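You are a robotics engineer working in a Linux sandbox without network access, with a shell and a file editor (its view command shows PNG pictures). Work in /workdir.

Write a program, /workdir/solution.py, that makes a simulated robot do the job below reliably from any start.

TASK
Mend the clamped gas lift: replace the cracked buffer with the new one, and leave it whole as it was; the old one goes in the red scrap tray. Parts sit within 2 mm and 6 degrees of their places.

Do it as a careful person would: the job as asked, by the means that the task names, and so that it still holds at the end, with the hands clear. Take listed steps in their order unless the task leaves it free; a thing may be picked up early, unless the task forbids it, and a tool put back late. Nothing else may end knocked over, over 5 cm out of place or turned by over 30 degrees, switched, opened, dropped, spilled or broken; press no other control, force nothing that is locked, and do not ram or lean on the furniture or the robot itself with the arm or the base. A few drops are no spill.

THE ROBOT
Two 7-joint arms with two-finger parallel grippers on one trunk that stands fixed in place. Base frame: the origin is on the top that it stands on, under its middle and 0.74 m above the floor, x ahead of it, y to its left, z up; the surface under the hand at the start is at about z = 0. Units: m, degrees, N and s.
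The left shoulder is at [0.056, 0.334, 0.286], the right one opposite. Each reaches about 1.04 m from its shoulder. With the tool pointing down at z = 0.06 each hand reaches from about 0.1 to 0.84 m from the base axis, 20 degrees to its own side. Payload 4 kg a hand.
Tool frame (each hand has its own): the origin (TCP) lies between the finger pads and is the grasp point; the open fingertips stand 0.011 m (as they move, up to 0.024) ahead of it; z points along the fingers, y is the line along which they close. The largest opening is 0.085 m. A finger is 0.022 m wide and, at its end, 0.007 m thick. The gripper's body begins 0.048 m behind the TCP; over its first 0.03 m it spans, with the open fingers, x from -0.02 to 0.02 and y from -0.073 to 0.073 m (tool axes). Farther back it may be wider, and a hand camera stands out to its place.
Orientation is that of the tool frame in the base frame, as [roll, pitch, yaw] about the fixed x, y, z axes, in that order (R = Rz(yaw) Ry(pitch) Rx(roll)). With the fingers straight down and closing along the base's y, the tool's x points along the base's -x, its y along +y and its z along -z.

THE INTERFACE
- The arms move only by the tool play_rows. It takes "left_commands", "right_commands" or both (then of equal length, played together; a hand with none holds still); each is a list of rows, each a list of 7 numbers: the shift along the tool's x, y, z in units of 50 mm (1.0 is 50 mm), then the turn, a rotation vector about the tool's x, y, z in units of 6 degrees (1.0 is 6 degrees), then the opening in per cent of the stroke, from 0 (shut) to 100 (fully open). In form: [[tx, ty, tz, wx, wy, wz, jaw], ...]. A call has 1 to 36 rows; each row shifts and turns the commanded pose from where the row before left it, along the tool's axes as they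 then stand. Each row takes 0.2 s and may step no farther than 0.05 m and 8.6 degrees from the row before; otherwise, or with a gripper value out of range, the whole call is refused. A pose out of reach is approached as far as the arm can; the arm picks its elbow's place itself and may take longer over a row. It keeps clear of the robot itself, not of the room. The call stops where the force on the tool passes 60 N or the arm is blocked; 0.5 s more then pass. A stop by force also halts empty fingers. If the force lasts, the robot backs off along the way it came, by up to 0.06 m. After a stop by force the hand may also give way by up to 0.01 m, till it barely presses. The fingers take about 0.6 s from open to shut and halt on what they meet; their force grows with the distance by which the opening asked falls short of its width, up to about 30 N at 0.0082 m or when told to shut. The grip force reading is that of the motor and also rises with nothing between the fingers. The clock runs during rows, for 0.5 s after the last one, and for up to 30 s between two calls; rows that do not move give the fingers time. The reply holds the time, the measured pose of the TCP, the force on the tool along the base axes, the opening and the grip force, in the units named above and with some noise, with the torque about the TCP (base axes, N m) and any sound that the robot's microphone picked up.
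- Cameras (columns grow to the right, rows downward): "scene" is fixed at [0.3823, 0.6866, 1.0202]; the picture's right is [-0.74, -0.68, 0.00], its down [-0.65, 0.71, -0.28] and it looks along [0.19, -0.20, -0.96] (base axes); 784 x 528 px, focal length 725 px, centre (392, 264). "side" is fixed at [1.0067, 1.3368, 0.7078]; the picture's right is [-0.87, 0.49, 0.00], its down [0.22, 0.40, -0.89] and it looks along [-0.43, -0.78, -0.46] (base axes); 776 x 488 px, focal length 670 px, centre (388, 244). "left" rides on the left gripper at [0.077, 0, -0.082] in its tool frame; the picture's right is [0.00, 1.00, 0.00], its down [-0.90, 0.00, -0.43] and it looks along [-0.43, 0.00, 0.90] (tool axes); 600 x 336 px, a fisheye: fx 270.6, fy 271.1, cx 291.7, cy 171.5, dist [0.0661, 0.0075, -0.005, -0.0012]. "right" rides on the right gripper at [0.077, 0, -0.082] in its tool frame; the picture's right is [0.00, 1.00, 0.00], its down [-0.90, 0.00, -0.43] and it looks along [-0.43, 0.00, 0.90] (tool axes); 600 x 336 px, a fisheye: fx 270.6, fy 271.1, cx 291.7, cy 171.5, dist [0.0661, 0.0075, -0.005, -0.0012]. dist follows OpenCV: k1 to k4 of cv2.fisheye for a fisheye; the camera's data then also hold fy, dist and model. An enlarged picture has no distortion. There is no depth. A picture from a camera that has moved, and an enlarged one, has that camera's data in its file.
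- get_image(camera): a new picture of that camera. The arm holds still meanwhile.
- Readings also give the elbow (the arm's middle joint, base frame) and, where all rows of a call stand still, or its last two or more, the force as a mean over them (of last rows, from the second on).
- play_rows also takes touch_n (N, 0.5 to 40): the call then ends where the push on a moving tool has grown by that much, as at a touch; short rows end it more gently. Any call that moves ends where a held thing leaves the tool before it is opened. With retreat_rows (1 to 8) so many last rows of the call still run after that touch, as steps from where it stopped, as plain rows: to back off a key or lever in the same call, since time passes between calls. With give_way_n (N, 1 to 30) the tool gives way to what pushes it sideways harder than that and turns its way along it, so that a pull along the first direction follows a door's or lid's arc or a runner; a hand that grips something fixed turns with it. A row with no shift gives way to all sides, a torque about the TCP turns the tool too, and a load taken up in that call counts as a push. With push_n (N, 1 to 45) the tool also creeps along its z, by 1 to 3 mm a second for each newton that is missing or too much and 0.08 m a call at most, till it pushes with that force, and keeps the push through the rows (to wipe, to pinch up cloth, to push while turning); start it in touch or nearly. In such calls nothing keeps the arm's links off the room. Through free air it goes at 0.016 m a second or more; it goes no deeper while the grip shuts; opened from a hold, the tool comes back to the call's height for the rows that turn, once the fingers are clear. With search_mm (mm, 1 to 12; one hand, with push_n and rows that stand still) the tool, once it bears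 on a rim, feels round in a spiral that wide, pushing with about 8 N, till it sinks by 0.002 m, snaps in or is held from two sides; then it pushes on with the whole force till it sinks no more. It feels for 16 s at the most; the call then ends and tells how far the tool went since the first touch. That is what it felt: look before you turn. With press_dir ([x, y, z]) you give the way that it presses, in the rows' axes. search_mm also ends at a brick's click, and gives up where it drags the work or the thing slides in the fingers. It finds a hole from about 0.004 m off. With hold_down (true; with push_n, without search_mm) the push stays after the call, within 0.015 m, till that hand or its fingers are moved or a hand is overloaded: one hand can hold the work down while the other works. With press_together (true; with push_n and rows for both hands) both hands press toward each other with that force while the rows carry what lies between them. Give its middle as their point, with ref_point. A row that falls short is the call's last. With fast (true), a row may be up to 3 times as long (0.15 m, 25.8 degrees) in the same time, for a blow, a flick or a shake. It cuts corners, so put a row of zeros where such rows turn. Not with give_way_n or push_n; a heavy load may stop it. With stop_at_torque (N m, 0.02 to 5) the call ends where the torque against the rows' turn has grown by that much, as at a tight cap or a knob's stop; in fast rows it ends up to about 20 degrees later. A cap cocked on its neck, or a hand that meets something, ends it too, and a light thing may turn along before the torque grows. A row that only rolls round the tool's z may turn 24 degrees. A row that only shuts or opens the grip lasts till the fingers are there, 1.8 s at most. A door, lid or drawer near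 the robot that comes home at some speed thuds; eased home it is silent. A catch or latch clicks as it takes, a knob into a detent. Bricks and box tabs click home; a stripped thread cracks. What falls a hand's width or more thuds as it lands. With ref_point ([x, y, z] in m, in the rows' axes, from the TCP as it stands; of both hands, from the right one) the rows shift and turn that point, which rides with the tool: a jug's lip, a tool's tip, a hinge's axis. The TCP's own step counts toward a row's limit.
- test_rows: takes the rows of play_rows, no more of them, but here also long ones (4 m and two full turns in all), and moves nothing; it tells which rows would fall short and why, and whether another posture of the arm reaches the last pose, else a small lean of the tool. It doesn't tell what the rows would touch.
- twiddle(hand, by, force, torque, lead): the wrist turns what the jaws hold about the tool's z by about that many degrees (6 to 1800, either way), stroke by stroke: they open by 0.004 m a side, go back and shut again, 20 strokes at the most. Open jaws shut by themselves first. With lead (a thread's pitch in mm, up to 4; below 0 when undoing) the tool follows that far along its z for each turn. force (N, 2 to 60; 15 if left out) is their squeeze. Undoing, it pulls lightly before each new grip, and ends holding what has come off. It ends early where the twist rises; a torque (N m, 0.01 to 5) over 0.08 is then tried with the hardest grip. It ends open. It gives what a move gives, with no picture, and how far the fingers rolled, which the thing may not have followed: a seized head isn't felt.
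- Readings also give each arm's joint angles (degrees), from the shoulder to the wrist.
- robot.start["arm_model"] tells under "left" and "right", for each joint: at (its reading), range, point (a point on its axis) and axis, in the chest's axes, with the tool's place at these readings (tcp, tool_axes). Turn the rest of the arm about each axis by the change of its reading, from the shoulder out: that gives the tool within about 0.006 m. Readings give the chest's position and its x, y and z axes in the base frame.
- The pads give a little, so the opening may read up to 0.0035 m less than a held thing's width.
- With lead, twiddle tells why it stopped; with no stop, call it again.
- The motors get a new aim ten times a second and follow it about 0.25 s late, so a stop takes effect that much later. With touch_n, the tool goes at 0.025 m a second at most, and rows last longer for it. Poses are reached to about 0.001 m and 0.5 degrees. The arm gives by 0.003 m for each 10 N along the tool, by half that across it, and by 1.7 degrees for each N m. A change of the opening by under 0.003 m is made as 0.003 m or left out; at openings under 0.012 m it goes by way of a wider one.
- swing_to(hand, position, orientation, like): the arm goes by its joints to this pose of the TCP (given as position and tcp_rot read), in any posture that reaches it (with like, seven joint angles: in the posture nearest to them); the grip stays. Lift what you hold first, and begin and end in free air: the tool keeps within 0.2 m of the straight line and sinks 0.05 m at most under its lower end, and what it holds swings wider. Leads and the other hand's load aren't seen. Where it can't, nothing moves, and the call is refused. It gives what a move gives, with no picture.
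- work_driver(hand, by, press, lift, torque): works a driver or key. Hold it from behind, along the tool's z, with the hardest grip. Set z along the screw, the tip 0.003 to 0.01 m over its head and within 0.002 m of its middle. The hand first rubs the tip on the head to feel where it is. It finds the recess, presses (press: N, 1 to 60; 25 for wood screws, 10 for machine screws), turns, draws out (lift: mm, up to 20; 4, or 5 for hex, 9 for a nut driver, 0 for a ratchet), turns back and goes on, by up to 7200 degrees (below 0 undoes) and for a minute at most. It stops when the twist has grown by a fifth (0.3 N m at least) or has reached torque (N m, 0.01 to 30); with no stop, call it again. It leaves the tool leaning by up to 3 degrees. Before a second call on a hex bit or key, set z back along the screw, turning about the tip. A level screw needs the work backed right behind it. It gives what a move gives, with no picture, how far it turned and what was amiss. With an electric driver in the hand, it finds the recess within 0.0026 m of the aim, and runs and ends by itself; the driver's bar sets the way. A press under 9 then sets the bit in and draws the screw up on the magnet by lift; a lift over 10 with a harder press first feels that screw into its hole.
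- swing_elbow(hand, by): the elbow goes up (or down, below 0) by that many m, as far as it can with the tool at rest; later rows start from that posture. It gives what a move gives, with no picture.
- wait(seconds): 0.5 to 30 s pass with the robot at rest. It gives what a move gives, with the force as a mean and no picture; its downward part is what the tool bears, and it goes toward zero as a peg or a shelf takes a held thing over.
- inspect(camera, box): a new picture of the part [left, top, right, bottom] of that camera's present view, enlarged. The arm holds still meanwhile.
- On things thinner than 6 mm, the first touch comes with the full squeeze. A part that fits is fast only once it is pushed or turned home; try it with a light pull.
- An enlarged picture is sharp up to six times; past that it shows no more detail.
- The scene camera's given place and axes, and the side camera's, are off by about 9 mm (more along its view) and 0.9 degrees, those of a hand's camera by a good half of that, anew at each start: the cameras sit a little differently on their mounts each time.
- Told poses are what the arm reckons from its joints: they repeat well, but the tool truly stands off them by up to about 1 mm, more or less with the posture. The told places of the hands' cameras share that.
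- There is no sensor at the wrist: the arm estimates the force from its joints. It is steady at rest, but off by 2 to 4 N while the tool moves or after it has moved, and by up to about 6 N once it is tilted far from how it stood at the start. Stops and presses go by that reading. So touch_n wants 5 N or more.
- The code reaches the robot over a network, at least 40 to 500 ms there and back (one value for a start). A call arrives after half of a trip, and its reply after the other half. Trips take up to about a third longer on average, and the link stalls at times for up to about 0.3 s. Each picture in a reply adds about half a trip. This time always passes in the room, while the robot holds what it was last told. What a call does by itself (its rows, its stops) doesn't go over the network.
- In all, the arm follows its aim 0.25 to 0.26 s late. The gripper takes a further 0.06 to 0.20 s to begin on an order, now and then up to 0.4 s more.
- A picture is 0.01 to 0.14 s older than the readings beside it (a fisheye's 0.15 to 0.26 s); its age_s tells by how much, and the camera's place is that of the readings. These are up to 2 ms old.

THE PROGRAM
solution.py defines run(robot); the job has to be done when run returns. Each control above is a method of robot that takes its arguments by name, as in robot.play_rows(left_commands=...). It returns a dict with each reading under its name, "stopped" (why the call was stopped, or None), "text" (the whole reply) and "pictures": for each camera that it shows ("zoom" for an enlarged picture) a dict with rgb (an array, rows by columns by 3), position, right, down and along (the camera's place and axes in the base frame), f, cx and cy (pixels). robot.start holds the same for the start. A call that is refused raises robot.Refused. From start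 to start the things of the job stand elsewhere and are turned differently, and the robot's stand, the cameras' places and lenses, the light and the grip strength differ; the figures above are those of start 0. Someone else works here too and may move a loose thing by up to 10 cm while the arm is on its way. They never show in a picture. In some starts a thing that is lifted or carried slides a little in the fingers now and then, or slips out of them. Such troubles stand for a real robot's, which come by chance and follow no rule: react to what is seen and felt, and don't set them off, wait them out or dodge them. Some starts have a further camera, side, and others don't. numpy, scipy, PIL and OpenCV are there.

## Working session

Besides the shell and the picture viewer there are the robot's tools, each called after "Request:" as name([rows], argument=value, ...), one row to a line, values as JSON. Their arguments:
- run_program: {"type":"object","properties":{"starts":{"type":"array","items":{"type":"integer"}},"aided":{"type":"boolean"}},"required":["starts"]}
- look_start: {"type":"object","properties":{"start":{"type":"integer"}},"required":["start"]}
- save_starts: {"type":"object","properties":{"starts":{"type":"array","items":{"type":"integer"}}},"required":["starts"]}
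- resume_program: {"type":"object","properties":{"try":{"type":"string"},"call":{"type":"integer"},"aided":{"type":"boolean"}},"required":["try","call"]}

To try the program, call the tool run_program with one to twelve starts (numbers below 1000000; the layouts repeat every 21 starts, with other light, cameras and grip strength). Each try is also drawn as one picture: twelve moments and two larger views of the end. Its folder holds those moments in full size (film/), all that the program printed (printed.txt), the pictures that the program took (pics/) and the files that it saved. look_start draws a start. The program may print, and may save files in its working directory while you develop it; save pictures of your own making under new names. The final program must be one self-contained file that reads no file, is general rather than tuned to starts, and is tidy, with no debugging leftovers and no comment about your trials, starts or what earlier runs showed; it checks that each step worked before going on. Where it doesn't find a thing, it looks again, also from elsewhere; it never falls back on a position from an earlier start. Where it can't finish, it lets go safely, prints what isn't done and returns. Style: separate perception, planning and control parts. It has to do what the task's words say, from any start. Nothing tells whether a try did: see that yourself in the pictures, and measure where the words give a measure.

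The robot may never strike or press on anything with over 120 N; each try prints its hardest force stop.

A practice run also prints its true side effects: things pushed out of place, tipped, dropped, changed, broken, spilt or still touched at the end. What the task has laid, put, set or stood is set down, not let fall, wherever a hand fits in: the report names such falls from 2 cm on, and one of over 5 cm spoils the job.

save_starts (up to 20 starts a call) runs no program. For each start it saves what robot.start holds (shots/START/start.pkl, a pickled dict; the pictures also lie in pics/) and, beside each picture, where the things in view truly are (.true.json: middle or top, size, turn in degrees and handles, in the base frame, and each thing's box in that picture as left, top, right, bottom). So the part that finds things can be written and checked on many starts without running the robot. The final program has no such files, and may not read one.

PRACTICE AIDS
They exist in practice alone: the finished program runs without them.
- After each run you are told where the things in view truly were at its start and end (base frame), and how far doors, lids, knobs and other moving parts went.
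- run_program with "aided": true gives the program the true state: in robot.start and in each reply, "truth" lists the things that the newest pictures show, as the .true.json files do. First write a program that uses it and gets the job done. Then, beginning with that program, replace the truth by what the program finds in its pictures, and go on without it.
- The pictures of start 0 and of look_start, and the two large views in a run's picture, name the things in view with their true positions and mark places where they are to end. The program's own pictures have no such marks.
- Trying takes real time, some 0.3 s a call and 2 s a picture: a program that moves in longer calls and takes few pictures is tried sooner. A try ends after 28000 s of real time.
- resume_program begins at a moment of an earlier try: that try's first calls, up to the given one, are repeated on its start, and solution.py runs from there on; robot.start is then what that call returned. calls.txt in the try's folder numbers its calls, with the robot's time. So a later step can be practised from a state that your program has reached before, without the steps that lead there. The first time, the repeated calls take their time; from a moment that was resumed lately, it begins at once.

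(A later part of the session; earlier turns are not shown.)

```bash
cd /workdir; cat dev/p4_control.py
```

```text
# =============================================================================
# Control: the left arm, its fingers and its camera
# =============================================================================

class Dropped(Setback):
    """The load has left the fingers."""


class Arm:
    """Moves the left hand and keeps account of the pose that it is told to hold."""

    def __init__(self, robot):
        self.robot = robot
        self.reply = robot.start
        self.lens = robot.start["pictures"]["left"]
        self.opening = min(self.width, FULL_OPENING)
        self.loaded = False
        self._aim_where_it_is()

    @property
    def position(self):
        return np.array(self.reply["left_position"], float)

    @property
    def axes(self):
        return Rotation.from_euler("xyz", self.reply["left_tcp_rot"], degrees=True).as_matrix()

    @property
    def width(self):
        return self.reply["left_gripper_width"]

    @property
    def push(self):
        """How hard the hand presses down."""
        return self.reply["left_force"][2]

    def heard(self, *sounds):
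        lines = [line for line in self.reply["text"].splitlines() if line.startswith("heard")]
        return any(sound in line for sound in sounds for line in lines)

    def _aim_where_it_is(self):
        self.aim, self.aim_axes, self.drift = self.position, self.axes, np.zeros(3)
        across, fingers = self.aim_axes[:, 1], self.aim_axes[:, 2]
        yaw = np.degrees(np.arctan2(-across[0], across[1]))
        wound = bearing(self.aim) - 176 - self.reply["left_joint angles"][6]
        self.yaw = yaw + 360 * round((wound - yaw) / 360)
        self.lean = np.degrees(np.arcsin(fingers @ np.cross(across, UP)))

    def _play(self, rows, **options):
        """Play rows; tells whether they ran to their end."""
        for first in range(0, len(rows), 36):
            self.reply = self.robot.play_rows(left_commands=rows[first:first + 36], **options)
            if self.reply["stopped"]:
                self._aim_where_it_is()
            if self.loaded and (not self.grips() or "left the tool" in (self.reply["stopped"] or "")):
                self.loaded = False
                raise Dropped("it left the fingers")
            if self.reply["stopped"]:
                return False
        return True

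    def _row(self, shift=(0, 0, 0), turn=(0, 0, 0)):
        return [*(float(s) / 0.05 for s in shift), *(float(t) / 6 for t in turn), 100 * self.opening / FULL_OPENING]

    def move(self, position=None, yaw=None, lean=None, opening=None, step=0.04, rest=0, **options):
        """Move the aim along a straight line; tells whether nothing stopped it."""
        position = self.aim if position is None else np.array(position, float)
        start = np.array([self.yaw, self.lean])
        end = np.array([self.yaw if yaw is None else yaw, self.lean if lean is None else lean])
        self.opening = self.opening if opening is None else float(opening)
        mismatch = np.degrees(Rotation.from_matrix(self.aim_axes.T @ facing(*start)).magnitude())
        count = int(np.ceil(max(np.linalg.norm(position - self.aim) / step, np.linalg.norm(end - start) / 7, 1)))
        targets = [facing(*start)] * int(mismatch > 1) + [facing(*angles) for angles in
                                                       np.linspace(start, end, count + 1)[1:]]
        rows, shift = [], (position - self.aim - self.drift) / len(targets)
        for target in targets:
            turn = Rotation.from_matrix(self.aim_axes.T @ target).as_rotvec(degrees=True)
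            turn *= min(1, 8.4 / max(np.linalg.norm(turn), 1e-9))
            rows.append(self._row(self.aim_axes.T @ shift, turn))
            self.aim_axes = self.aim_axes @ Rotation.from_rotvec(turn, degrees=True).as_matrix()
        self.aim, self.drift, (self.yaw, self.lean) = position, np.zeros(3), end
        return self._play(rows + [self._row()] * rest, **options)

    def go(self, position, yaw=None, lean=None, opening=None, step=0.04, rest=0):
        """Move through free air and make sure of arriving. The next move makes up for half of what is left."""
        position = np.array(position, float)
        yaw, lean = self.yaw if yaw is None else yaw, self.lean if lean is None else lean
        for _ in range(3):
            if not self.move(position, yaw, lean, opening, step, rest):
                raise Setback("the arm was stopped on its way")
            askew = Rotation.from_matrix(self.aim_axes.T @ self.axes).as_rotvec(degrees=True)
            if np.linalg.norm(self.position - position) < 3 * MM and np.linalg.norm(askew) < 0.8:
                self.drift = (self.position - position) / 2
                self.aim_axes = self.aim_axes @ Rotation.from_rotvec(askew / 2, degrees=True).as_matrix()
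                return
            self._play([self._row()] * 2)
            self._aim_where_it_is()
        raise Setback("the arm doesn't get to where it should")

    def rise(self, z, step=0.04):
        """Go straight up to this height, or as near it as the arm reaches."""
        if self.aim[2] < z - MM:
            self.go(within_reach(at_height(self.aim, z), self.yaw, self.lean), step=step)

    def settle(self, target, tolerance):
        """Come down on a point until it is met within `tolerance`, per axis. Tells what error is left."""
        self.go(target + 0.007 * UP, step=0.006)
        allowance = -0.6 * self.drift
        for attempt in range(5):
            if attempt:
                self.move(target + allowance + 0.005 * UP, step=0.005)
            self.move(target + allowance, step=0.003, rest=1)
            error = target - self.position
            if (np.abs(error) < tolerance).all():
                break
            allowance += np.clip(0.7 * error, -1.5 * MM, 1.5 * MM)
        return error

    def lower(self, z, step=0.004, **options):
        """Aim straight down for this height. Tells how far above it the hand stays."""
        self.move(at_height(self.aim, z), step=step, rest=1, **options)
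        return self.position[2] - z

    def get_past(self, z, probe):
        """Aim gently `probe` below a height at which the load may catch; tells whether it got past."""
        if self.position[2] > z + 0.008:
            self.lower(z + 0.003, step=0.006)
        self.lower(z - probe, step=0.002)
        return self.position[2] < z - 1.3 * MM

    def feel_height(self, expected):
        """The TCP's height where the hand, coming down, rests lightly on something near `expected`."""
        for z in expected + np.arange(3, -12, -3) * MM:
            if self.lower(z, step=0.003) > 2.2 * MM:
                return self.position[2]
        raise Setback("the fingers feel nothing where they should")

    def grips(self):
        return self.width > 0.008 and self.reply["left_grasp_force"] > 3

    def grip(self):
        self.opening = 0.0
        self._play([self._row()])
        if not self.grips():
            self._play([self._row()] * 2)

    def release(self, opening):
        self.loaded = False
        self.opening = float(opening)
        self._play([self._row()] * 3)

    def swing(self, position, yaw, lean, joints):
        """Go to a pose in the posture nearest to these joint angles."""
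        angles = Rotation.from_matrix(facing(yaw, lean)).as_euler("xyz", degrees=True)
        try:
            self.reply = self.robot.swing_to(hand="left", position=[float(v) for v in position],
                                             orientation=[float(v) for v in angles],
                                             like=[float(v) for v in joints])
        except self.robot.Refused as refusal:
            raise Setback("the arm can't change its posture here") from refusal
        if self.reply["stopped"]:
            self._aim_where_it_is()
            raise Setback("the arm was stopped while changing its posture")
        self.aim, self.aim_axes, self.drift = np.array(position), facing(yaw, lean), np.zeros(3)
        self.yaw, self.lean = yaw, lean

    def regain_posture(self):
        """Bring elbow and wrist back to the middle of their ranges if they have strayed."""
        joints = self.reply["left_joint angles"]
        if abs(joints[2]) > 30 or joints[3] < 12 or abs(joints[4]) > 80 or joints[5] > 110:
            heading, yaw = bearing(self.aim), easy_yaw(self.aim)
            self.swing(within_reach(self.aim, yaw, self.lean), yaw, self.lean,
                       [-heading, 45, 0, 70, 0, 65, heading - 176 - yaw])

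    def wide_shot(self):
        return Shot(self.robot.get_image(camera="left")["pictures"]["left"], self.position)

    def close_shot(self, mount, points):
        """An enlarged picture that takes in these points."""
        view = View(self.lens, self.position + self.axes @ mount.offset, self.axes @ mount.axes)
        pixels = view.project(points)
        side = np.clip(np.ptp(pixels, axis=0).max(), 100, view.size.min() - 2)
        corner = np.clip((pixels.min(axis=0) + pixels.max(axis=0) - side) / 2, 0, view.size - side - 1)
        box = [int(v) for v in (*corner, *(corner + side))]
        return Shot(self.robot.inspect(camera="left", box=box)["pictures"]["zoom"], self.position)
```

```bash
cd /workdir; cat dev/p5_job.py
```

```text
# =============================================================================
# The job
# =============================================================================

ATTEMPTS = 6


def is_found(place):
    return place is not None


class Job:
    """The steps of the repair, each of which checks its result."""

    def __init__(self, robot):
        self.robot = robot
        self.arm = Arm(robot)
        self.mount = Mount()
        self.parts = lift_parts()
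        self.cap, _, self.sleeve, *_, self.old_buffer, self.new_buffer = self.parts
        self.lift = self.bench = self.tray = None
        self.held = self.grasp = None
        self.cap_is_fast = True

    # ---- looking ------------------------------------------------------------

    def close_look(self, solid, origin, margin, top=None):
        """An enlarged shot of where a solid is thought to be, or of its `top` m only."""
        bottom = origin[2] + (0 if top is None else max(0, solid.height - top))
        radius = solid.radius + margin
        points = np.vstack([circle(origin, radius, bottom), circle(origin, radius, origin[2] + solid.height)])
        return self.arm.close_shot(self.mount, points)

    def tall_things(self):
        """Place, radius and height of what stands high on the bench."""
        things = [(self.lift, 0.026, CAP_TOP) if self.sleeve.on_rod else (self.lift, 0.015, ROD_TOP)]
        if self.sleeve.place is not None:
            things.append((self.sleeve.place, SLEEVE.radius + 0.002, SLEEVE.height))
        return things

    def survey(self):
        """Take a wide shot and enter it in the map. Returns the view and the cells that it shows."""
        shot, bench = self.arm.wide_shot(), self.bench
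        view = self.mount.view(shot)
        margin = 0.014 if self.held is None else self.held.solid.radius + 0.012
        seen = view.contains(view.project(bench.cells)) & self.mount.clear_sight(shot, bench.cells, margin)
        seen &= flat_distance(bench.cells, view.position) < 1.3 * view.position[2]
        hidden = [bench.shadow(view.position, *thing) for thing in self.tall_things()]
        if bench.tone is None:
            bench.learn_tone(view, seen & ~hidden[0])
        bench.update(view, seen & ~np.any(hidden, axis=0))
        return view, seen & ~hidden[0]

    def obstacles(self, but=None):
        """The tops of all that the hand must keep clear of, but for one part."""
        bench = self.bench
        heights = bench.heights()
        if self.tray is not None:
            heights[self.tray.outside(bench.cells) < -0.010] = 0
        for place, radius, height in self.tall_things():
            if but is None or place is not but.place:
                heights[flat_distance(bench.cells, place) < radius] = height
        if but is not None:
            heights[flat_distance(bench.cells, but.place) < but.solid.radius + 0.004] = 0
        return (bench.cells + heights[..., None] * UP)[heights > 0]

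    def find_lift(self):
        """Find the lift in the room's pictures, then from close by with the hand's camera."""
        arm, shape = self.arm, outer_shape(self.parts[:3])
        pictures = self.robot.start["pictures"]
        for turn in (0, 25, -20):
            if turn:
                aside = Rotation.from_euler("z", turn, degrees=True).apply(self.home - SHOULDER) + SHOULDER
                arm.go(aside, easy_yaw(aside), 0)
                pictures = {name: self.robot.get_image(camera=name)["pictures"][name] for name in ("left", "scene")}
            views = [View(pictures[name]) for name in ("left", "scene", "side") if name in pictures]
            for guess in [guess for view in views for guess in spot_lift(view)]:
                back = within_reach(at_height(guess - 0.03 * outward(guess), 0.25), 0, 0)
                arm.go(back, easy_yaw(guess), 0, FULL_OPENING, rest=2)
                for place in spot_lift(self.mount.view(arm.wide_shot())):
                    view = self.mount.view(self.close_look(shape, place, 0.02, top=0.05))
                    origin, score = fit_solid(view, shape, place, 0.015, 0.015)
                    if score > 0.8 * GOOD_FIT:
                        return view.point_at(view.project(origin + CAP_TOP * UP), CAP_TOP) * [1, 1, 0]
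        raise Failure("the gas lift wasn't found")

    def gauge_lift(self):
        """Place the lift and the camera's mount exactly: by shots from four sides and a touch on the cap."""
        arm, shape = self.arm, outer_shape(self.parts[:3])
        self.home = arm.position
        for _ in range(3):
            lift, shots = self.find_lift(), []
            for back, z, turn in ((0.04, 0.25, 0), (0, 0.212, 270), (0.03, 0.215, 270), (0, 0.212, 180),
                                  (0, 0.212, 90), (0, 0.212, 0)):
                tcp = within_reach(at_height(lift - back * outward(lift), z), 0, 0)
                arm.go(tcp, easy_yaw(lift) - turn, rest=2)
                shots.append(self.close_look(shape, lift, 0.014, top=0.04))
            mount, lift, misfit = calibrate(shots, shape, lift)
            if misfit < MM:
                break
        else:
            raise Failure("the pictures of the lift don't agree")
        arm.go(at_height(lift, TRAVEL), opening=0)
        lift[2] = arm.feel_height(CAP_TOP + SHUT_FINGERTIP) - SHUT_FINGERTIP - CAP_TOP
        self.mount = Mount(mount.offset - Mount.OFFSET - lift[2] * UP, mount.twist)
        self.lift = lift
        arm.rise(TRAVEL)

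    def map_bench(self):
        """Map the bench from above and note where the tray and the new buffer are."""
        self.bench = Bench(self.lift)
        trays, buffers = [], []
        for tcp, yaw in lookouts(self.lift)[2::-1]:
            self.arm.go(tcp, yaw, 0, FULL_OPENING, rest=2)
            view, seen = self.survey()
            trays.append(self.bench.find_tray(view, seen))
            buffers.append((view, seen))
        tray, score = max(trays, key=lambda find: find[1])
        self.tray = tray if score > GOOD_MATCH else None
        finds = [find for view, seen in buffers for find in self.bench.find_part(view, seen, self.new_buffer)]
        self.new_buffer.place = max(finds, key=lambda find: find[1], default=(None,))[0]

    def search_poses(self, place):
        """Take the hand over a place and then over the whole bench, yielding a survey at each stop."""
        if place is not None:
            self.travel(place + 0.015 * outward(place), easy_yaw(place), self.upright_lean())
            yield self.survey()
        for tcp, yaw in lookouts(self.lift, place):
            self.arm.rise(TRAVEL)
            self.arm.go(tcp, yaw, 0, rest=2)
            yield self.survey()

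    def find_tray(self):
        """Find the tray, and see it again from right above."""
        for _ in range(3):
            known = None if self.tray is None else self.tray.middle
            for view, seen in self.search_poses(known):
                tray, score = self.bench.find_tray(view, seen)
                if score > 1.6 * GOOD_MATCH:
                    self.tray = tray
                    if known is not None and flat_distance(known, tray.middle) < 0.012:
                        return
                    break
        raise Failure("the scrap tray wasn't found")

    def locate(self, part):
        """Find a part that is off the rod, and end with the hand over it."""
        others = [other.place for other in self.parts if other is not part and other.place is not None]
        for _ in range(3):
            known = part.place
            for view, seen in self.search_poses(known):
                finds = self.bench.find_part(view, seen, part)
                finds.sort(key=lambda find: (0 if known is None else flat_distance(find[0], known)) - find[1])
                places = [place for place, _ in finds if all(flat_distance(place, other) > 0.012 for other in others)]
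                if known is not None and flat_distance(known, self.arm.position) < 0.04:
                    places.insert(0, known)
                place = next(filter(is_found, (self.recognise(part, place) for place in places[:4])), None)
                if place is not None:
                    break
            else:
                break
            part.place = place
            if flat_distance(place, self.arm.position) < 0.04:
                self.bench.bare |= self.bench.shadow(view.position, place, part.solid.radius + 0.003,
                                                     part.solid.height)
                return place
        raise Failure(f"the {part.name} wasn't found")

    def recognise(self, part, place):
        """Where exactly the part stands, if it is what a close look at this place shows."""
        view = self.mount.view(self.close_look(part.solid, place, 0.010, top=0.05))
        origin, score = fit_solid(view, part.solid, place, 0.009)
        if score < 1.25 * GOOD_FIT:
            raised = fit_solid(view, part.solid, place + 0.006 * UP, 0.012, 0.008)
            if raised[1] > score + 0.08 and raised[0][2] > place[2] + 1.5 * MM:
                origin, score = raised
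        face = circle(origin, 0.9 * part.solid.radius, origin[2] + 0.95 * part.solid.height)
        tone = np.median(view.tones_at(face), axis=0) - self.bench.tone
        nearest = min(self.parts, key=lambda other: np.linalg.norm((tone - other.tone) * [1, 1, 0.4]))
        return origin if score > GOOD_FIT and nearest.tone == part.tone else None

    def shows_on_seat(self, part):
        """Look from where the hand is whether the part is on the rod, where it belongs."""
        seat = self.seat_of(part)
        view = self.mount.view(self.close_look(part.solid, seat, 0.008, top=0.04))
        origin, score = fit_solid(view, part.solid, seat, 1.5 * MM)
        return score > 0.85 * GOOD_FIT and flat_distance(origin, seat) < 1.6 * MM

    def is_on_seat(self, part):
        self.travel(self.lift, easy_yaw(self.lift), 0, FULL_OPENING)
        return self.shows_on_seat(part)

    def check_grasp(self):
        """Look how the held part lies in the fingers now."""
        arm, part = self.arm, self.held
        origin = arm.position + arm.axes @ self.grasp.origin
        shot = self.close_look(part.solid, origin, 0.007)
        grasp, score = fit_grasp(self.mount, shot, part, self.grasp, arm.width)
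        if score < GOOD_FIT:
            raise Setback(f"the {part.name} doesn't lie as it should in the fingers")
        self.grasp = grasp

    # ---- moving -------------------------------------------------------------

    def seat_of(self, part):
        loose = CAP_TRAVEL if part is self.cap and not self.cap_is_fast else 0
        return self.lift + (part.seat + loose) * UP

    def upright_lean(self):
        return 0 if self.held is None else self.grasp.lean

    def travel_height(self):
        """The TCP's height at which the hand and its load pass over the lift."""
        if self.held is None:
            return TRAVEL
        return max(TRAVEL, self.grasp.tcp_for(self.lift + (ROD_TOP + 0.014) * UP, 0)[2])

    def travel(self, place, yaw, lean, opening=None):
        """Rise and go over a place."""
        z = self.travel_height()
        self.arm.rise(z)
        self.arm.go(within_reach(at_height(place, z), yaw, lean), yaw, lean, opening, rest=2)

    def close_on(self, part, grasp):
        """Close the fingers and make sure that it is the part which they hold."""
        arm = self.arm
        arm.grip()
        give = 9 * MM if part.soft else 3.5 * MM
        if not (arm.grips() and -give < arm.width - part.width < 1.2 * MM):
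            arm.release(part.opening)
            raise Setback(f"the fingers didn't close on the {part.name}")
        arm.loaded, self.held, self.grasp = True, part, grasp

    def let_go(self):
        self.arm.release(self.held.opening)
        self.held = self.grasp = None

    def take_off(self, part):
        """Grip the topmost part and draw it off the rod."""
        arm, yaw = self.arm, easy_yaw(self.lift)
        grasp = planned_grasp(part, part.pinch, part.lean)
        tcp = grasp.tcp_for(self.seat_of(part), yaw)
        self.travel(tcp, yaw, grasp.lean, part.opening)
        arm.settle(tcp, [1.2 * MM, 1.2 * MM, 0.7 * MM])
        self.close_on(part, grasp)
        if part.solid in (RACE, CAGE):
            below = self.parts[self.parts.index(part) + 1]
            arm.rise(tcp[2] + ROD_TOP - 0.003 - part.seat, step=0.006)
            if not self.shows_on_seat(below):
                arm.lower(tcp[2] + MM)
                raise Setback(f"the {below.name} clings to the {part.name}")
        arm.rise(self.travel_height(), step=0.006)
        part.on_rod = False

    def pull_cap(self, attempt):
        """Pull the cap off. The hand leans out and the elbow goes aside, where the arm is strongest."""
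        arm, heading = self.arm, bearing(self.lift)
        grasp, yaw = planned_grasp(self.cap, 0.0007, 38 if attempt else 30), heading - 36
        tcp = grasp.tcp_for(self.lift + self.cap.seat * UP, yaw)
        self.travel(tcp, yaw, grasp.lean, self.cap.opening)
        arm.swing(tcp + 0.04 * UP, yaw, grasp.lean, [-42 - heading, 60, -75, 82, 55, 50, -165])
        arm.settle(tcp, [1.2 * MM, 1.2 * MM, 0.7 * MM])
        self.close_on(self.cap, grasp)
        arm.move(arm.aim + 0.045 * UP, step=0.002)
        if arm.position[2] < tcp[2] + 0.02:
            arm.move(arm.position)
            self.let_go()
            raise Setback("the cap doesn't come off")
        self.cap.on_rod = self.cap_is_fast = False
        arm.regain_posture()

    def set_down(self, place, yaw):
        """Lower the held part, which is over this place, until it or the fingertips rest; then let go."""
        arm, part, grasp = self.arm, self.held, self.grasp
        tcp = grasp.tcp_for(place, yaw)
        lowest_finger = (facing(yaw, grasp.lean) @ [0.011, 0, fingertip(part.width)])[2]
        rest = max(tcp[2], place[2] - lowest_finger)
        arm.go(at_height(tcp, rest + 0.036), yaw, grasp.lean)
        if arm.lower(rest - 2 * MM, step=0.005, touch_n=14) > 0.009:
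            raise Setback(f"something is in the way under the {part.name}")
        part.place = place
        self.let_go()
        self.bench.mark(place, part.solid.radius + MM, bare=False)
        arm.rise(rest + 0.03, step=0.015)

    def park(self):
        """Stand the held part on a bare place of the bench."""
        part = self.held
        if part is self.sleeve:
            self.check_grasp()
        keep_from = [thing[0] for thing in self.tall_things()]
        if part is self.sleeve:
            keep_from += [place for place in (self.new_buffer.place, self.tray and self.tray.middle)
                          if place is not None]
        place = None
        for _ in range(4):
            obstacles = self.obstacles()
            if place is not None:
                room = self.bench.distance_from(~self.bench.bare)[flat_distance(self.bench.cells, place) < MM]
                _, yaw, left = plan_hand(obstacles, place, [self.grasp], part.opening)
                if left > 0.002 and room.min() > part.solid.radius + 0.004:
                    self.travel(self.grasp.tcp_for(place, yaw), yaw, self.grasp.lean)
                    return self.set_down(place, yaw)
            place, yaw = plan_parking(self.bench, obstacles, part, self.grasp, keep_from,
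                                      self.arm.reply["right_position"])
            if part is not self.sleeve and abs(self.grasp.lean) < 10:
                self.travel(place + 0.015 * outward(place), yaw, self.grasp.lean)
                self.survey()
        raise Setback(f"no place stays free for the {part.name}")

    def scrap(self):
        """Stand the held part in the tray and see that it is there."""
        part = self.held
        self.find_tray()
        place = self.tray.middle + TRAY_FLOOR * UP
        _, yaw, _ = plan_hand(self.obstacles(), place, [self.grasp], part.opening)
        if yaw is None:
            raise Failure("the scrap tray is out of reach")
        self.travel(self.grasp.tcp_for(place, yaw), yaw, self.grasp.lean)
        self.set_down(place, yaw)
        if not self.is_in_tray(part):
            raise Setback(f"the {part.name} isn't in the tray")

    def is_in_tray(self, part):
        self.find_tray()
        view = self.mount.view(self.close_look(part.solid, self.tray.middle, 0.05))
        origin, score = fit_solid(view, part.solid, self.tray.middle + TRAY_FLOOR * UP, 0.03)
        return score > 0.8 * GOOD_FIT and self.tray.outside(origin) < -0.012

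    def fetch(self, part):
        """Find a part on the bench and pick it up."""
        arm, place = self.arm, self.locate(part)
        pinch = 0.0 if part.thin else part.pinch
        grasps = [planned_grasp(part, pinch, part.lean + more) for more in (0, 12, 24)]
        grasp, yaw, room = plan_hand(self.obstacles(but=part), place, grasps, part.opening)
        if room < -0.002:
            raise Failure(f"the hand can't get at the {part.name}")
        above = part.solid.height - pinch + 0.028
        self.travel(grasp.tcp_for(place, yaw), yaw, grasp.lean, part.opening)
        arm.go(grasp.tcp_for(place, yaw) + above * UP, rest=2)
        origin = self.recognise(part, place)
        if origin is None:
            raise Setback(f"the {part.name} isn't where it was")
        tcp = grasp.tcp_for(origin, yaw)
        arm.go(tcp + (above - 0.005) * UP)
        arm.lower(tcp[2] - (5 * MM if part.thin else 0), step=0.005, touch_n=16)
        if arm.position[2] > tcp[2] + (MM if part.thin else 3 * MM):
            raise Setback(f"the fingers don't get down round the {part.name}")
        self.close_on(part, Grasp(arm.axes.T @ (origin - arm.position) * [1, 0, 1], grasp.lean))
        part.place = None
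        self.bench.mark(origin, part.solid.radius + 0.004, bare=True)
        arm.rise(arm.aim[2] + 0.02, step=0.006)

    def put_on(self):
        """Thread the held part on the rod and lower it to its seat; where it catches, try a little aside."""
        arm, part, yaw = self.arm, self.held, easy_yaw(self.lift)
        for aside in np.array([(0, 0, 0), (0.8, 0, 0), (-0.8, 0, 0), (0, 0.8, 0), (0, -0.8, 0)]) * MM:
            self.travel(self.grasp.tcp_for(self.lift, yaw), yaw, self.grasp.lean)
            self.check_grasp()
            if not 0.5 * part.lean - 3 < self.grasp.lean < 42:
                raise Setback(f"the {part.name} has turned in the fingers")
            tcp = self.grasp.tcp_for(self.lift, yaw) + facing(yaw) @ aside
            arm.go(at_height(tcp, arm.aim[2]), lean=self.grasp.lean)
            arm.settle(tcp + (ROD_TOP + 2.5 * MM) * UP, [0.6 * MM, 0.6 * MM, 1.5 * MM])
            probe = 3.2 * MM if part.thin else 5 * MM
            if all(arm.get_past(tcp[2] + ledge, probe) for ledge in part.ledges):
                seat = tcp[2] + self.seat_of(part)[2] - self.lift[2]
                arm.lower(seat - 1.8 * MM, step=0.005)
                if abs(arm.position[2] - seat) < 2 * MM:
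                    part.on_rod = True
                    self.let_go()
                    arm.rise(TRAVEL, step=0.015)
                    if self.is_on_seat(part):
                        return
                    raise Setback(f"the {part.name} isn't on its seat")
            arm.rise(self.travel_height(), step=0.006)
        raise Setback(f"the {part.name} doesn't go on the rod")

    def press_cap(self):
        """Press the cap with the shut fingertips until it clicks, and feel that it is home."""
        arm = self.arm
        home = self.lift[2] + CAP_TOP + SHUT_FINGERTIP
        for _ in range(3):
            self.travel(self.lift, easy_yaw(self.lift), 0, opening=0)
            loose = arm.feel_height(home + CAP_TRAVEL)
            clicked = False
            while not clicked and arm.push < 47 and arm.aim[2] > home - 0.05:
                arm.lower(arm.aim[2] - 0.004, step=0.002)
                clicked = arm.heard("snap", "click") or arm.position[2] < loose - 0.7 * CAP_TRAVEL
            arm.rise(TRAVEL, step=0.01)
            if arm.feel_height(home) < home + (0.7 if clicked else 0.35) * CAP_TRAVEL:
                self.cap_is_fast = True
                arm.rise(TRAVEL)
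                return
        raise Failure("the cap doesn't click home")

    # ---- steps --------------------------------------------------------------

    def recover(self, part):
        """After a setback: free the hand and find out whether the part is on the rod."""
        arm = self.arm
        if self.held is not None and not arm.loaded:
            part.place = None if part.on_rod else at_height(arm.position, self.lift[2])
            self.let_go()
        if self.held is not None and part.on_rod:
            self.let_go()
        arm.rise(self.travel_height(), step=0.015)
        arm.regain_posture()
        if self.held is not None:
            self.park()
        elif part.place is None or flat_distance(part.place, self.lift) < 0.04:
            part.on_rod = self.is_on_seat(part)
            part.place = None if part.on_rod else self.lift

    def persevere(self, part, attempt_step):
        """Try a step again and again, with the hand freed in between."""
        setback = None
        for attempt in range(ATTEMPTS):
            try:
                if setback is not None:
                    self.recover(part)
                return attempt_step(attempt)
            except Setback as error:
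                setback = error
        raise Failure(f"{part.name}: {setback}")

    def remove(self, part):
        def attempt_step(attempt):
            if not part.on_rod:
                self.fetch(part)
            elif part is self.cap:
                self.pull_cap(attempt)
            else:
                self.take_off(part)
            self.scrap() if part is self.old_buffer else self.park()
            self.arm.rise(TRAVEL)
            self.arm.regain_posture()

        self.persevere(part, attempt_step)

    def refit(self, part):
        def attempt_step(_):
            if not part.on_rod:
                self.fetch(part)
                self.put_on()

        self.persevere(part, attempt_step)

    def check_scrap(self):
        if not self.is_in_tray(self.old_buffer):
            self.remove(self.old_buffer)

    def steps(self):
        stack = self.parts[:self.parts.index(self.old_buffer)]
        return [
            ("find the lift", self.gauge_lift),
            ("survey the bench", self.map_bench),
            *[(f"take off the {part.name}", lambda part=part: self.remove(part)) for part in stack],
            ("put the cracked buffer in the scrap tray", lambda: self.remove(self.old_buffer)),
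            *[(f"fit the {part.name}", lambda part=part: self.refit(part))
              for part in [self.new_buffer] + stack[::-1]],
            ("press the cap home", self.press_cap),
            ("check the scrap tray", self.check_scrap),
        ]

    def withdraw(self):
        """Put down what is still held and take the hand away from the work."""
        arm = self.arm
        if self.held is not None:
            self.recover(self.held)
        arm.rise(TRAVEL)
        if self.lift is not None:
            tcp, yaw = lookouts(self.lift)[2]
            arm.go(tcp, yaw, 0, FULL_OPENING)


def run(robot):
    job = Job(robot)
    steps = job.steps()
    try:
        while steps:
            steps[0][1]()
            steps.pop(0)
        print("The buffer is replaced, the lift is whole and the old buffer is in the scrap tray.")
    except (Failure, robot.Refused) as failure:
        print(f"Stopped: {failure}. Not done: {'; '.join(name for name, _ in steps)}.")
    try:
        job.withdraw()
    except (Failure, robot.Refused) as failure:
        print(f"The hand could not be withdrawn: {failure}.")
```

```bash
cd /workdir; cat dev/p2_perception.py
```

```text
# =============================================================================
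# Perception: cameras, edge fitting, colour search and the map of the bench
# =============================================================================

GOOD_FIT = 0.36
GOOD_MATCH = 0.25


def tones(rgb):
    """Colour as log(red / green), log(blue / green) and log(green), so that light only adds to it."""
    logs = np.log(rgb.astype(np.float32) + 8)
    return np.stack([logs[..., 0] - logs[..., 1], logs[..., 2] - logs[..., 1], logs[..., 1]], axis=-1)


def likeness(seen, tone):
    """From 1 to 0: how near the tones `seen` are to `tone`, both taken against the bench's."""
    spread = max(0.12, 0.33 * np.hypot(tone[0], tone[1]))
    return np.exp(-0.5 * (((seen - tone) / [spread, spread, 0.55]) ** 2).sum(axis=-1))


def sample(image, pixels):
    """The image at these (column, row) positions; zero outside it."""
    grid = np.asarray(pixels, np.float32).reshape(-1, pixels.shape[-2], 2)
    return cv2.remap(image, grid, None, cv2.INTER_LINEAR).reshape(*pixels.shape[:-1], -1)


def picture_axes(picture):
    return np.column_stack([picture["right"], picture["down"], picture["along"]])


class View:
    """A picture with the pose of its camera."""

    def __init__(self, picture, position=None, axes=None):
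        self.rgb = np.ascontiguousarray(picture["rgb"])
        self.position = np.array(picture["position"], float) if position is None else position
        self.axes = picture_axes(picture) if axes is None else axes
        self.focal = np.array([picture["f"], picture.get("fy", picture["f"])], float)
        self.centre = np.array([picture["cx"], picture["cy"]], float)
        self.fisheye = np.array(picture["dist"], float) if picture.get("model") == "fisheye" else None
        self.size = np.array(self.rgb.shape[1::-1])
        self._edges = {}

    def project(self, points):
        local = (np.asarray(points) - self.position) @ self.axes
        if self.fisheye is None:
            return local[..., :2] / np.maximum(local[..., 2:], 1e-4) * self.focal + self.centre
        radius = np.maximum(np.linalg.norm(local[..., :2], axis=-1, keepdims=True), 1e-9)
        angle = np.arctan2(radius, local[..., 2:])
        bent = angle * np.polyval([*self.fisheye[::-1], 1], np.minimum(angle, 1.4) ** 2)
        return local[..., :2] * bent / radius * self.focal + self.centre

    def point_at(self, pixel, z):
        """The point at height z that shows at this pixel."""
        ray = (pixel - self.centre) / self.focal
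        if self.fisheye is not None:
            ray = cv2.fisheye.undistortPoints(ray.reshape(1, 1, 2), np.eye(3), self.fisheye)[0, 0]
        ray = self.axes @ [*ray, 1]
        return self.position + ray * (z - self.position[2]) / ray[2]

    def contains(self, pixels):
        return ((pixels > 2) & (pixels < self.size - 3)).all(axis=-1)

    def pixels_per_m(self, point):
        return self.focal[0] / np.linalg.norm(point - self.position)

    def tones_at(self, points):
        return tones(sample(cv2.GaussianBlur(self.rgb, (0, 0), 0.7), self.project(points)))

    def edge_field(self, blur):
        """Per pixel, the edge's strength (0 to 1) times the cosine and sine of twice its normal's angle."""
        blur = round(blur, 1)
        if blur not in self._edges:
            logs = cv2.GaussianBlur(np.log(self.rgb.astype(np.float32) + 20), (0, 0), blur)
            dx = cv2.Sobel(logs, -1, 1, 0, scale=0.31 * blur)
            dy = cv2.Sobel(logs, -1, 0, 1, scale=0.31 * blur)
            xx, yy, xy = (np.einsum("ijk,ijk->ij", a, b) for a, b in ((dx, dx), (dy, dy), (dx, dy)))
            contrast = np.sqrt(xx + yy) + 1e-6
            self._edges[blur] = np.dstack([xx - yy, 2 * xy]) / (contrast * (contrast + 0.15))[..., None]
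        return self._edges[blur]


@dataclass
class Shot:
    """A picture of the hand's camera and where the TCP was meanwhile."""

    picture: dict
    tcp: np.ndarray


class Mount:
    """Where the camera sits on the hand."""

    OFFSET = np.array([0.077, 0.0, -0.0815])
    AXES = np.array([[0, 1, 0], [-0.9028, 0, -0.4301], [-0.4301, 0, 0.9028]]).T

    def __init__(self, shift=np.zeros(3), twist=np.zeros(3)):
        self.offset, self.twist = self.OFFSET + shift, twist
        self.axes = self.AXES @ Rotation.from_rotvec(twist).as_matrix()

    def tool_axes(self, shot):
        return picture_axes(shot.picture) @ self.AXES.T

    def view(self, shot, tool=None):
        tool = self.tool_axes(shot) if tool is None else tool
        return View(shot.picture, shot.tcp + tool @ self.offset, tool @ self.axes)

    def clear_sight(self, shot, points, margin):
        """Which points show ahead of the fingers and of a load that stands `margin` out from their middle."""
        sight = (points - shot.tcp) @ self.tool_axes(shot) - self.offset
        return sight[..., 0] * (0.028 - self.offset[2]) > (margin - self.offset[0]) * sight[..., 2]


def expected_edges(view, solid, origin, axes, spacing):
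    """A solid's edge points that show in the view, from its origin, and their directions as in `edge_field`."""
    points, tangents = solid.edges(np.linalg.solve(axes, view.position - origin), spacing)
    points, tangents = points @ axes.T, tangents @ axes.T
    pixels = view.project(origin + points)
    along = view.project(origin + points + 0.1 * MM * tangents) - pixels
    angle = 2 * np.arctan2(along[:, 1], along[:, 0])
    inside = view.contains(pixels)
    return points[inside], -np.column_stack([np.cos(angle), np.sin(angle)])[inside]


def fit_solid(view, solid, guess, reach, depth=0.0, axes=np.eye(3)):
    """Lay a solid's edges on those of the picture, within `reach` sideways and `depth` in height.

    Returns the solid's origin and the fit's score, from 0 to 1.
    """
    origin, score = np.array(guess, float), 0.0
    top = axes @ UP * solid.height
    step = max(reach / 14, 0.3 * MM)
    across, deep = int(np.ceil(reach / step)), int(np.ceil(depth / step / 4))
    for _ in range(25):
        points, directions = expected_edges(view, solid, origin, axes, max(MM, 2 * step))
        if len(points) < 20:
            return origin, 0.0
        sight = origin + top - view.position
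        steps = np.mgrid[-across:across + 1, -across:across + 1, -deep:deep + 1].reshape(3, -1).T
        trials = origin + step * (steps * [1, 1, 0] + 4 * steps[:, 2:] * sight / sight[2])
        field = view.edge_field(max(1.0, 0.6 * step * view.pixels_per_m(origin + top)))
        found = sample(field, view.project(trials[:, None] + points))
        scores = np.maximum((found * directions).sum(axis=-1), 0).mean(axis=-1)
        best = scores.argmax()
        origin, score = trials[best], float(scores[best])
        if across > 2 or np.abs(steps[best]).max() < 2:
            if step < 0.06 * MM:
                break
            step *= 0.55
        across, deep = 2, 2 * min(deep, 1)
    return origin, score


def fit_grasp(mount, shot, part, grasp, opening):
    """How the part lies in the fingers, found from how it lay before. Returns that and the fit's score."""
    tool = facing(0, grasp.lean)
    view = mount.view(Shot(shot.picture, np.zeros(3)), tool)
    pivot = UP * max(part.pinch, 0)
    squash = np.diag([1, (opening + 0.3 * MM) / part.width if part.soft else 1, 1])

    def fit(tilt, middle, reach):
        axes = Rotation.from_euler("y", tilt, degrees=True).as_matrix() @ squash
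        origin, score = fit_solid(view, part.solid, middle - axes @ pivot, reach, reach, axes)
        return score, tilt, origin + axes @ pivot, origin

    def merit(trial):
        return trial[0] - 0.006 * min(abs(trial[1]), 6)

    middle = tool @ grasp.origin + pivot
    best = fit(0.0, middle, 2 * MM)
    if best[0] < 1.25 * GOOD_FIT:
        best = max([best] + [fit(tilt, middle, 8 * MM) for tilt in np.arange(-24.0, 25, 4)], key=merit)
    for step in (3.0, 3.0, 1.5, 0.7, 0.3):
        best = max([best] + [fit(best[1] + turn, best[2], 0.9 * MM) for turn in (-step, step)], key=merit)
    score, tilt, _, origin = best
    return Grasp(tool.T @ origin * [1, 0, 1], grasp.lean + tilt), score


def calibrate(shots, solid, origin):
    """The camera's mount and the solid's place from shots all round it; its height is taken as given.

    Returns those and the largest misfit of a shot.
    """
    unknown = np.r_[np.zeros(6), origin[:2]]
    mark = UP * (solid.height - 0.02)

    def seen_from(shot, values):
        view = Mount(values[:3], values[3:6]).view(shot)
        return view.axes.T @ (at_height(values[6:], origin[2]) + mark - view.position)

    def misfits(values, sights):
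        errors = np.array([seen_from(shot, values) for shot in shots]) - sights
        rays = sights / np.linalg.norm(sights, axis=1)[:, None]
        return errors - 0.8 * rays * (errors * rays).sum(axis=1)[:, None]

    def residuals(values, sights):
        return np.r_[misfits(values, sights).ravel() / (0.2 * MM), values[:3] / (5 * MM), values[3:6] / 0.008]

    for reach in (18 * MM, 3 * MM, 1 * MM):
        views = [Mount(unknown[:3], unknown[3:6]).view(shot) for shot in shots]
        fits = [fit_solid(view, solid, at_height(unknown[6:], origin[2]), reach, reach)[0] for view in views]
        sights = np.array([view.axes.T @ (fit + mark - view.position) for view, fit in zip(views, fits)])
        unknown = least_squares(residuals, unknown, args=(sights,), x_scale=MM, loss="soft_l1", f_scale=2).x
    worst = np.linalg.norm(misfits(unknown, sights), axis=1).max()
    return Mount(unknown[:3], unknown[3:6]), at_height(unknown[6:], origin[2]), worst


def spot_lift(view):
    """Rough places of what looks like a red cap on a black sleeve, the likeliest first."""
    picture = tones(cv2.GaussianBlur(view.rgb, (0, 0), 0.7))
    usual = np.median(picture.reshape(-1, 3), axis=0)
    red = (picture[..., 0] - usual[0] > 0.55).astype(np.uint8)
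    count, _, stats, centres = cv2.connectedComponentsWithStats(red)
    found = []
    for i in range(1, count):
        top = view.point_at(centres[i], CAP_TOP - 0.012)
        size = np.sqrt(stats[i, cv2.CC_STAT_AREA] * 4 / np.pi) / view.pixels_per_m(top)
        if top[2] > view.position[2] or not 0.016 < size < 0.040 or flat_distance(top, SHOULDER) > 0.85:
            continue
        sleeve = np.vstack([circle(top, 0.020, 0.145)] + [circle(top, 0.01, z, 6) for z in (0.05, 0.07, 0.09)])
        dark = np.mean(view.tones_at(sleeve)[:, 2] < usual[2] - 0.3)
        if dark > 0.7:
            found.append((dark, at_height(top, 0.0)))
    return [place for _, place in sorted(found, key=lambda item: -item[0])]


class Bench:
    """A map of the bench round the lift: which cells are bare, as far as the pictures showed."""

    CELL = 0.002
    LOW = 0.035   # what isn't bare is taken to be this high
    SLOPE = 1.5   # wide areas that aren't bench may rise this steeply, as the leaflet does

    def __init__(self, lift):
        offsets = np.mgrid[-250:150, -250:150].transpose(1, 2, 0) * self.CELL
        self.cells = np.dstack([offsets + lift[:2], np.full(offsets.shape[:2], lift[2])])
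        self.bare = np.zeros(offsets.shape[:2], bool)
        self.z = lift[2]
        self.tone = None

    def shadow(self, eye, place, radius, height):
        """The cells that an upright cylinder covers or hides from `eye`."""
        hidden = np.zeros_like(self.bare)
        for z in np.linspace(0, height, 2 + int(height / 0.02)):
            scale = (eye[2] - self.z) / (eye[2] - self.z - z)
            hidden |= flat_distance(self.cells, eye[:2] + (place[:2] - eye[:2]) * scale) < radius * scale
        return hidden

    def learn_tone(self, view, seen):
        """Take the bench's colour from the blue that fills much of a view."""
        colours = view.tones_at(self.cells)[seen]
        blueness = colours[:, 1] - colours[:, 0]
        self.tone = np.median(colours[blueness > np.percentile(blueness, 85) - 0.06], axis=0)

    def update(self, view, seen):
        """Enter a view. A steep look overrules what was known; a slanting one can only show cells bare."""
        colours = view.tones_at(self.cells) - self.tone
        bare = (np.hypot(colours[..., 0], colours[..., 1]) < 0.13) & (np.abs(colours[..., 2]) < 0.7)
        bare = cv2.medianBlur(bare.astype(np.uint8), 3).astype(bool)
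        steep = flat_distance(self.cells, view.position) < 0.62 * (view.position[2] - self.z)
        self.bare[seen & steep] = False
        self.bare |= bare & seen

    def mark(self, place, radius, bare):
        self.bare[flat_distance(self.cells, place) < radius] = bare

    def distance_from(self, cells):
        return cv2.distanceTransform((~cells).astype(np.uint8), cv2.DIST_L2, 5) * self.CELL

    def beyond(self):
        """The wide areas that aren't bench: the floor, the leaflet and what wasn't seen."""
        return self.distance_from(self.distance_from(self.bare) > 0.07) < 0.07

    def heights(self):
        return np.where(self.bare, 0.0, np.maximum(self.LOW, self.SLOPE * self.distance_from(~self.beyond())))

    def match(self, view, seen, tone, z, inside, around):
        """For each cell, by how much more the shape `inside` has the tone at height z than its border `around`."""
        alike = likeness(view.tones_at(self.cells + z * UP) - self.tone, tone).astype(np.float32) * seen
        means, shares = [], []
        for kernel in (inside, around):
            kernel = (kernel / kernel.sum()).astype(np.float32)
            shares.append(cv2.filter2D(seen.astype(np.float32), -1, kernel, borderType=cv2.BORDER_CONSTANT))
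            means.append(cv2.filter2D(alike, -1, kernel, borderType=cv2.BORDER_CONSTANT) / (shares[-1] + 1e-3))
        return (means[0] - means[1]) * np.minimum(1, np.minimum(*shares) / 0.5)

    def find_part(self, view, seen, part):
        """Rough places of round patches with the part's colour and size, with their scores."""
        radius, z = part.solid.radius, 0.8 * part.solid.height
        distance = np.hypot(*np.mgrid[-22:23, -22:23]) * self.CELL
        inside = (distance < radius - MM) & (distance > 0.35 * radius)
        around = (distance > radius + 3 * MM) & (distance < radius + 9 * MM)
        scores = self.match(view, seen, part.tone, z, inside, around)
        scores -= 0.4 * self.match(view, seen, (0, 0, 0), z, inside, around)
        scores[self.distance_from(~self.beyond()) > 0.005] = 0
        peaks = (scores == cv2.dilate(scores, np.ones((9, 9), np.uint8))) & (scores > GOOD_MATCH)
        return list(zip(self.cells[peaks], scores[peaks]))

    def find_tray(self, view, seen):
        """The likeliest place of the tray and the score of that find."""
        offsets = np.mgrid[-48:49, -48:49].transpose(1, 2, 0) * self.CELL
        finds = []
        for turn in np.arange(0, 180, 10):
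            out = Tray(np.zeros(3), turn).outside(offsets)
            scores = self.match(view, seen, TRAY_TONE, 0.8 * TRAY_RIM, (out < 0) & (out > -0.02),
                                (out > 0.002) & (out < 0.014))
            cell = np.unravel_index(scores.argmax(), scores.shape)
            finds.append((Tray(self.cells[cell].copy(), turn), scores[cell]))
        return max(finds, key=lambda find: find[1])
```

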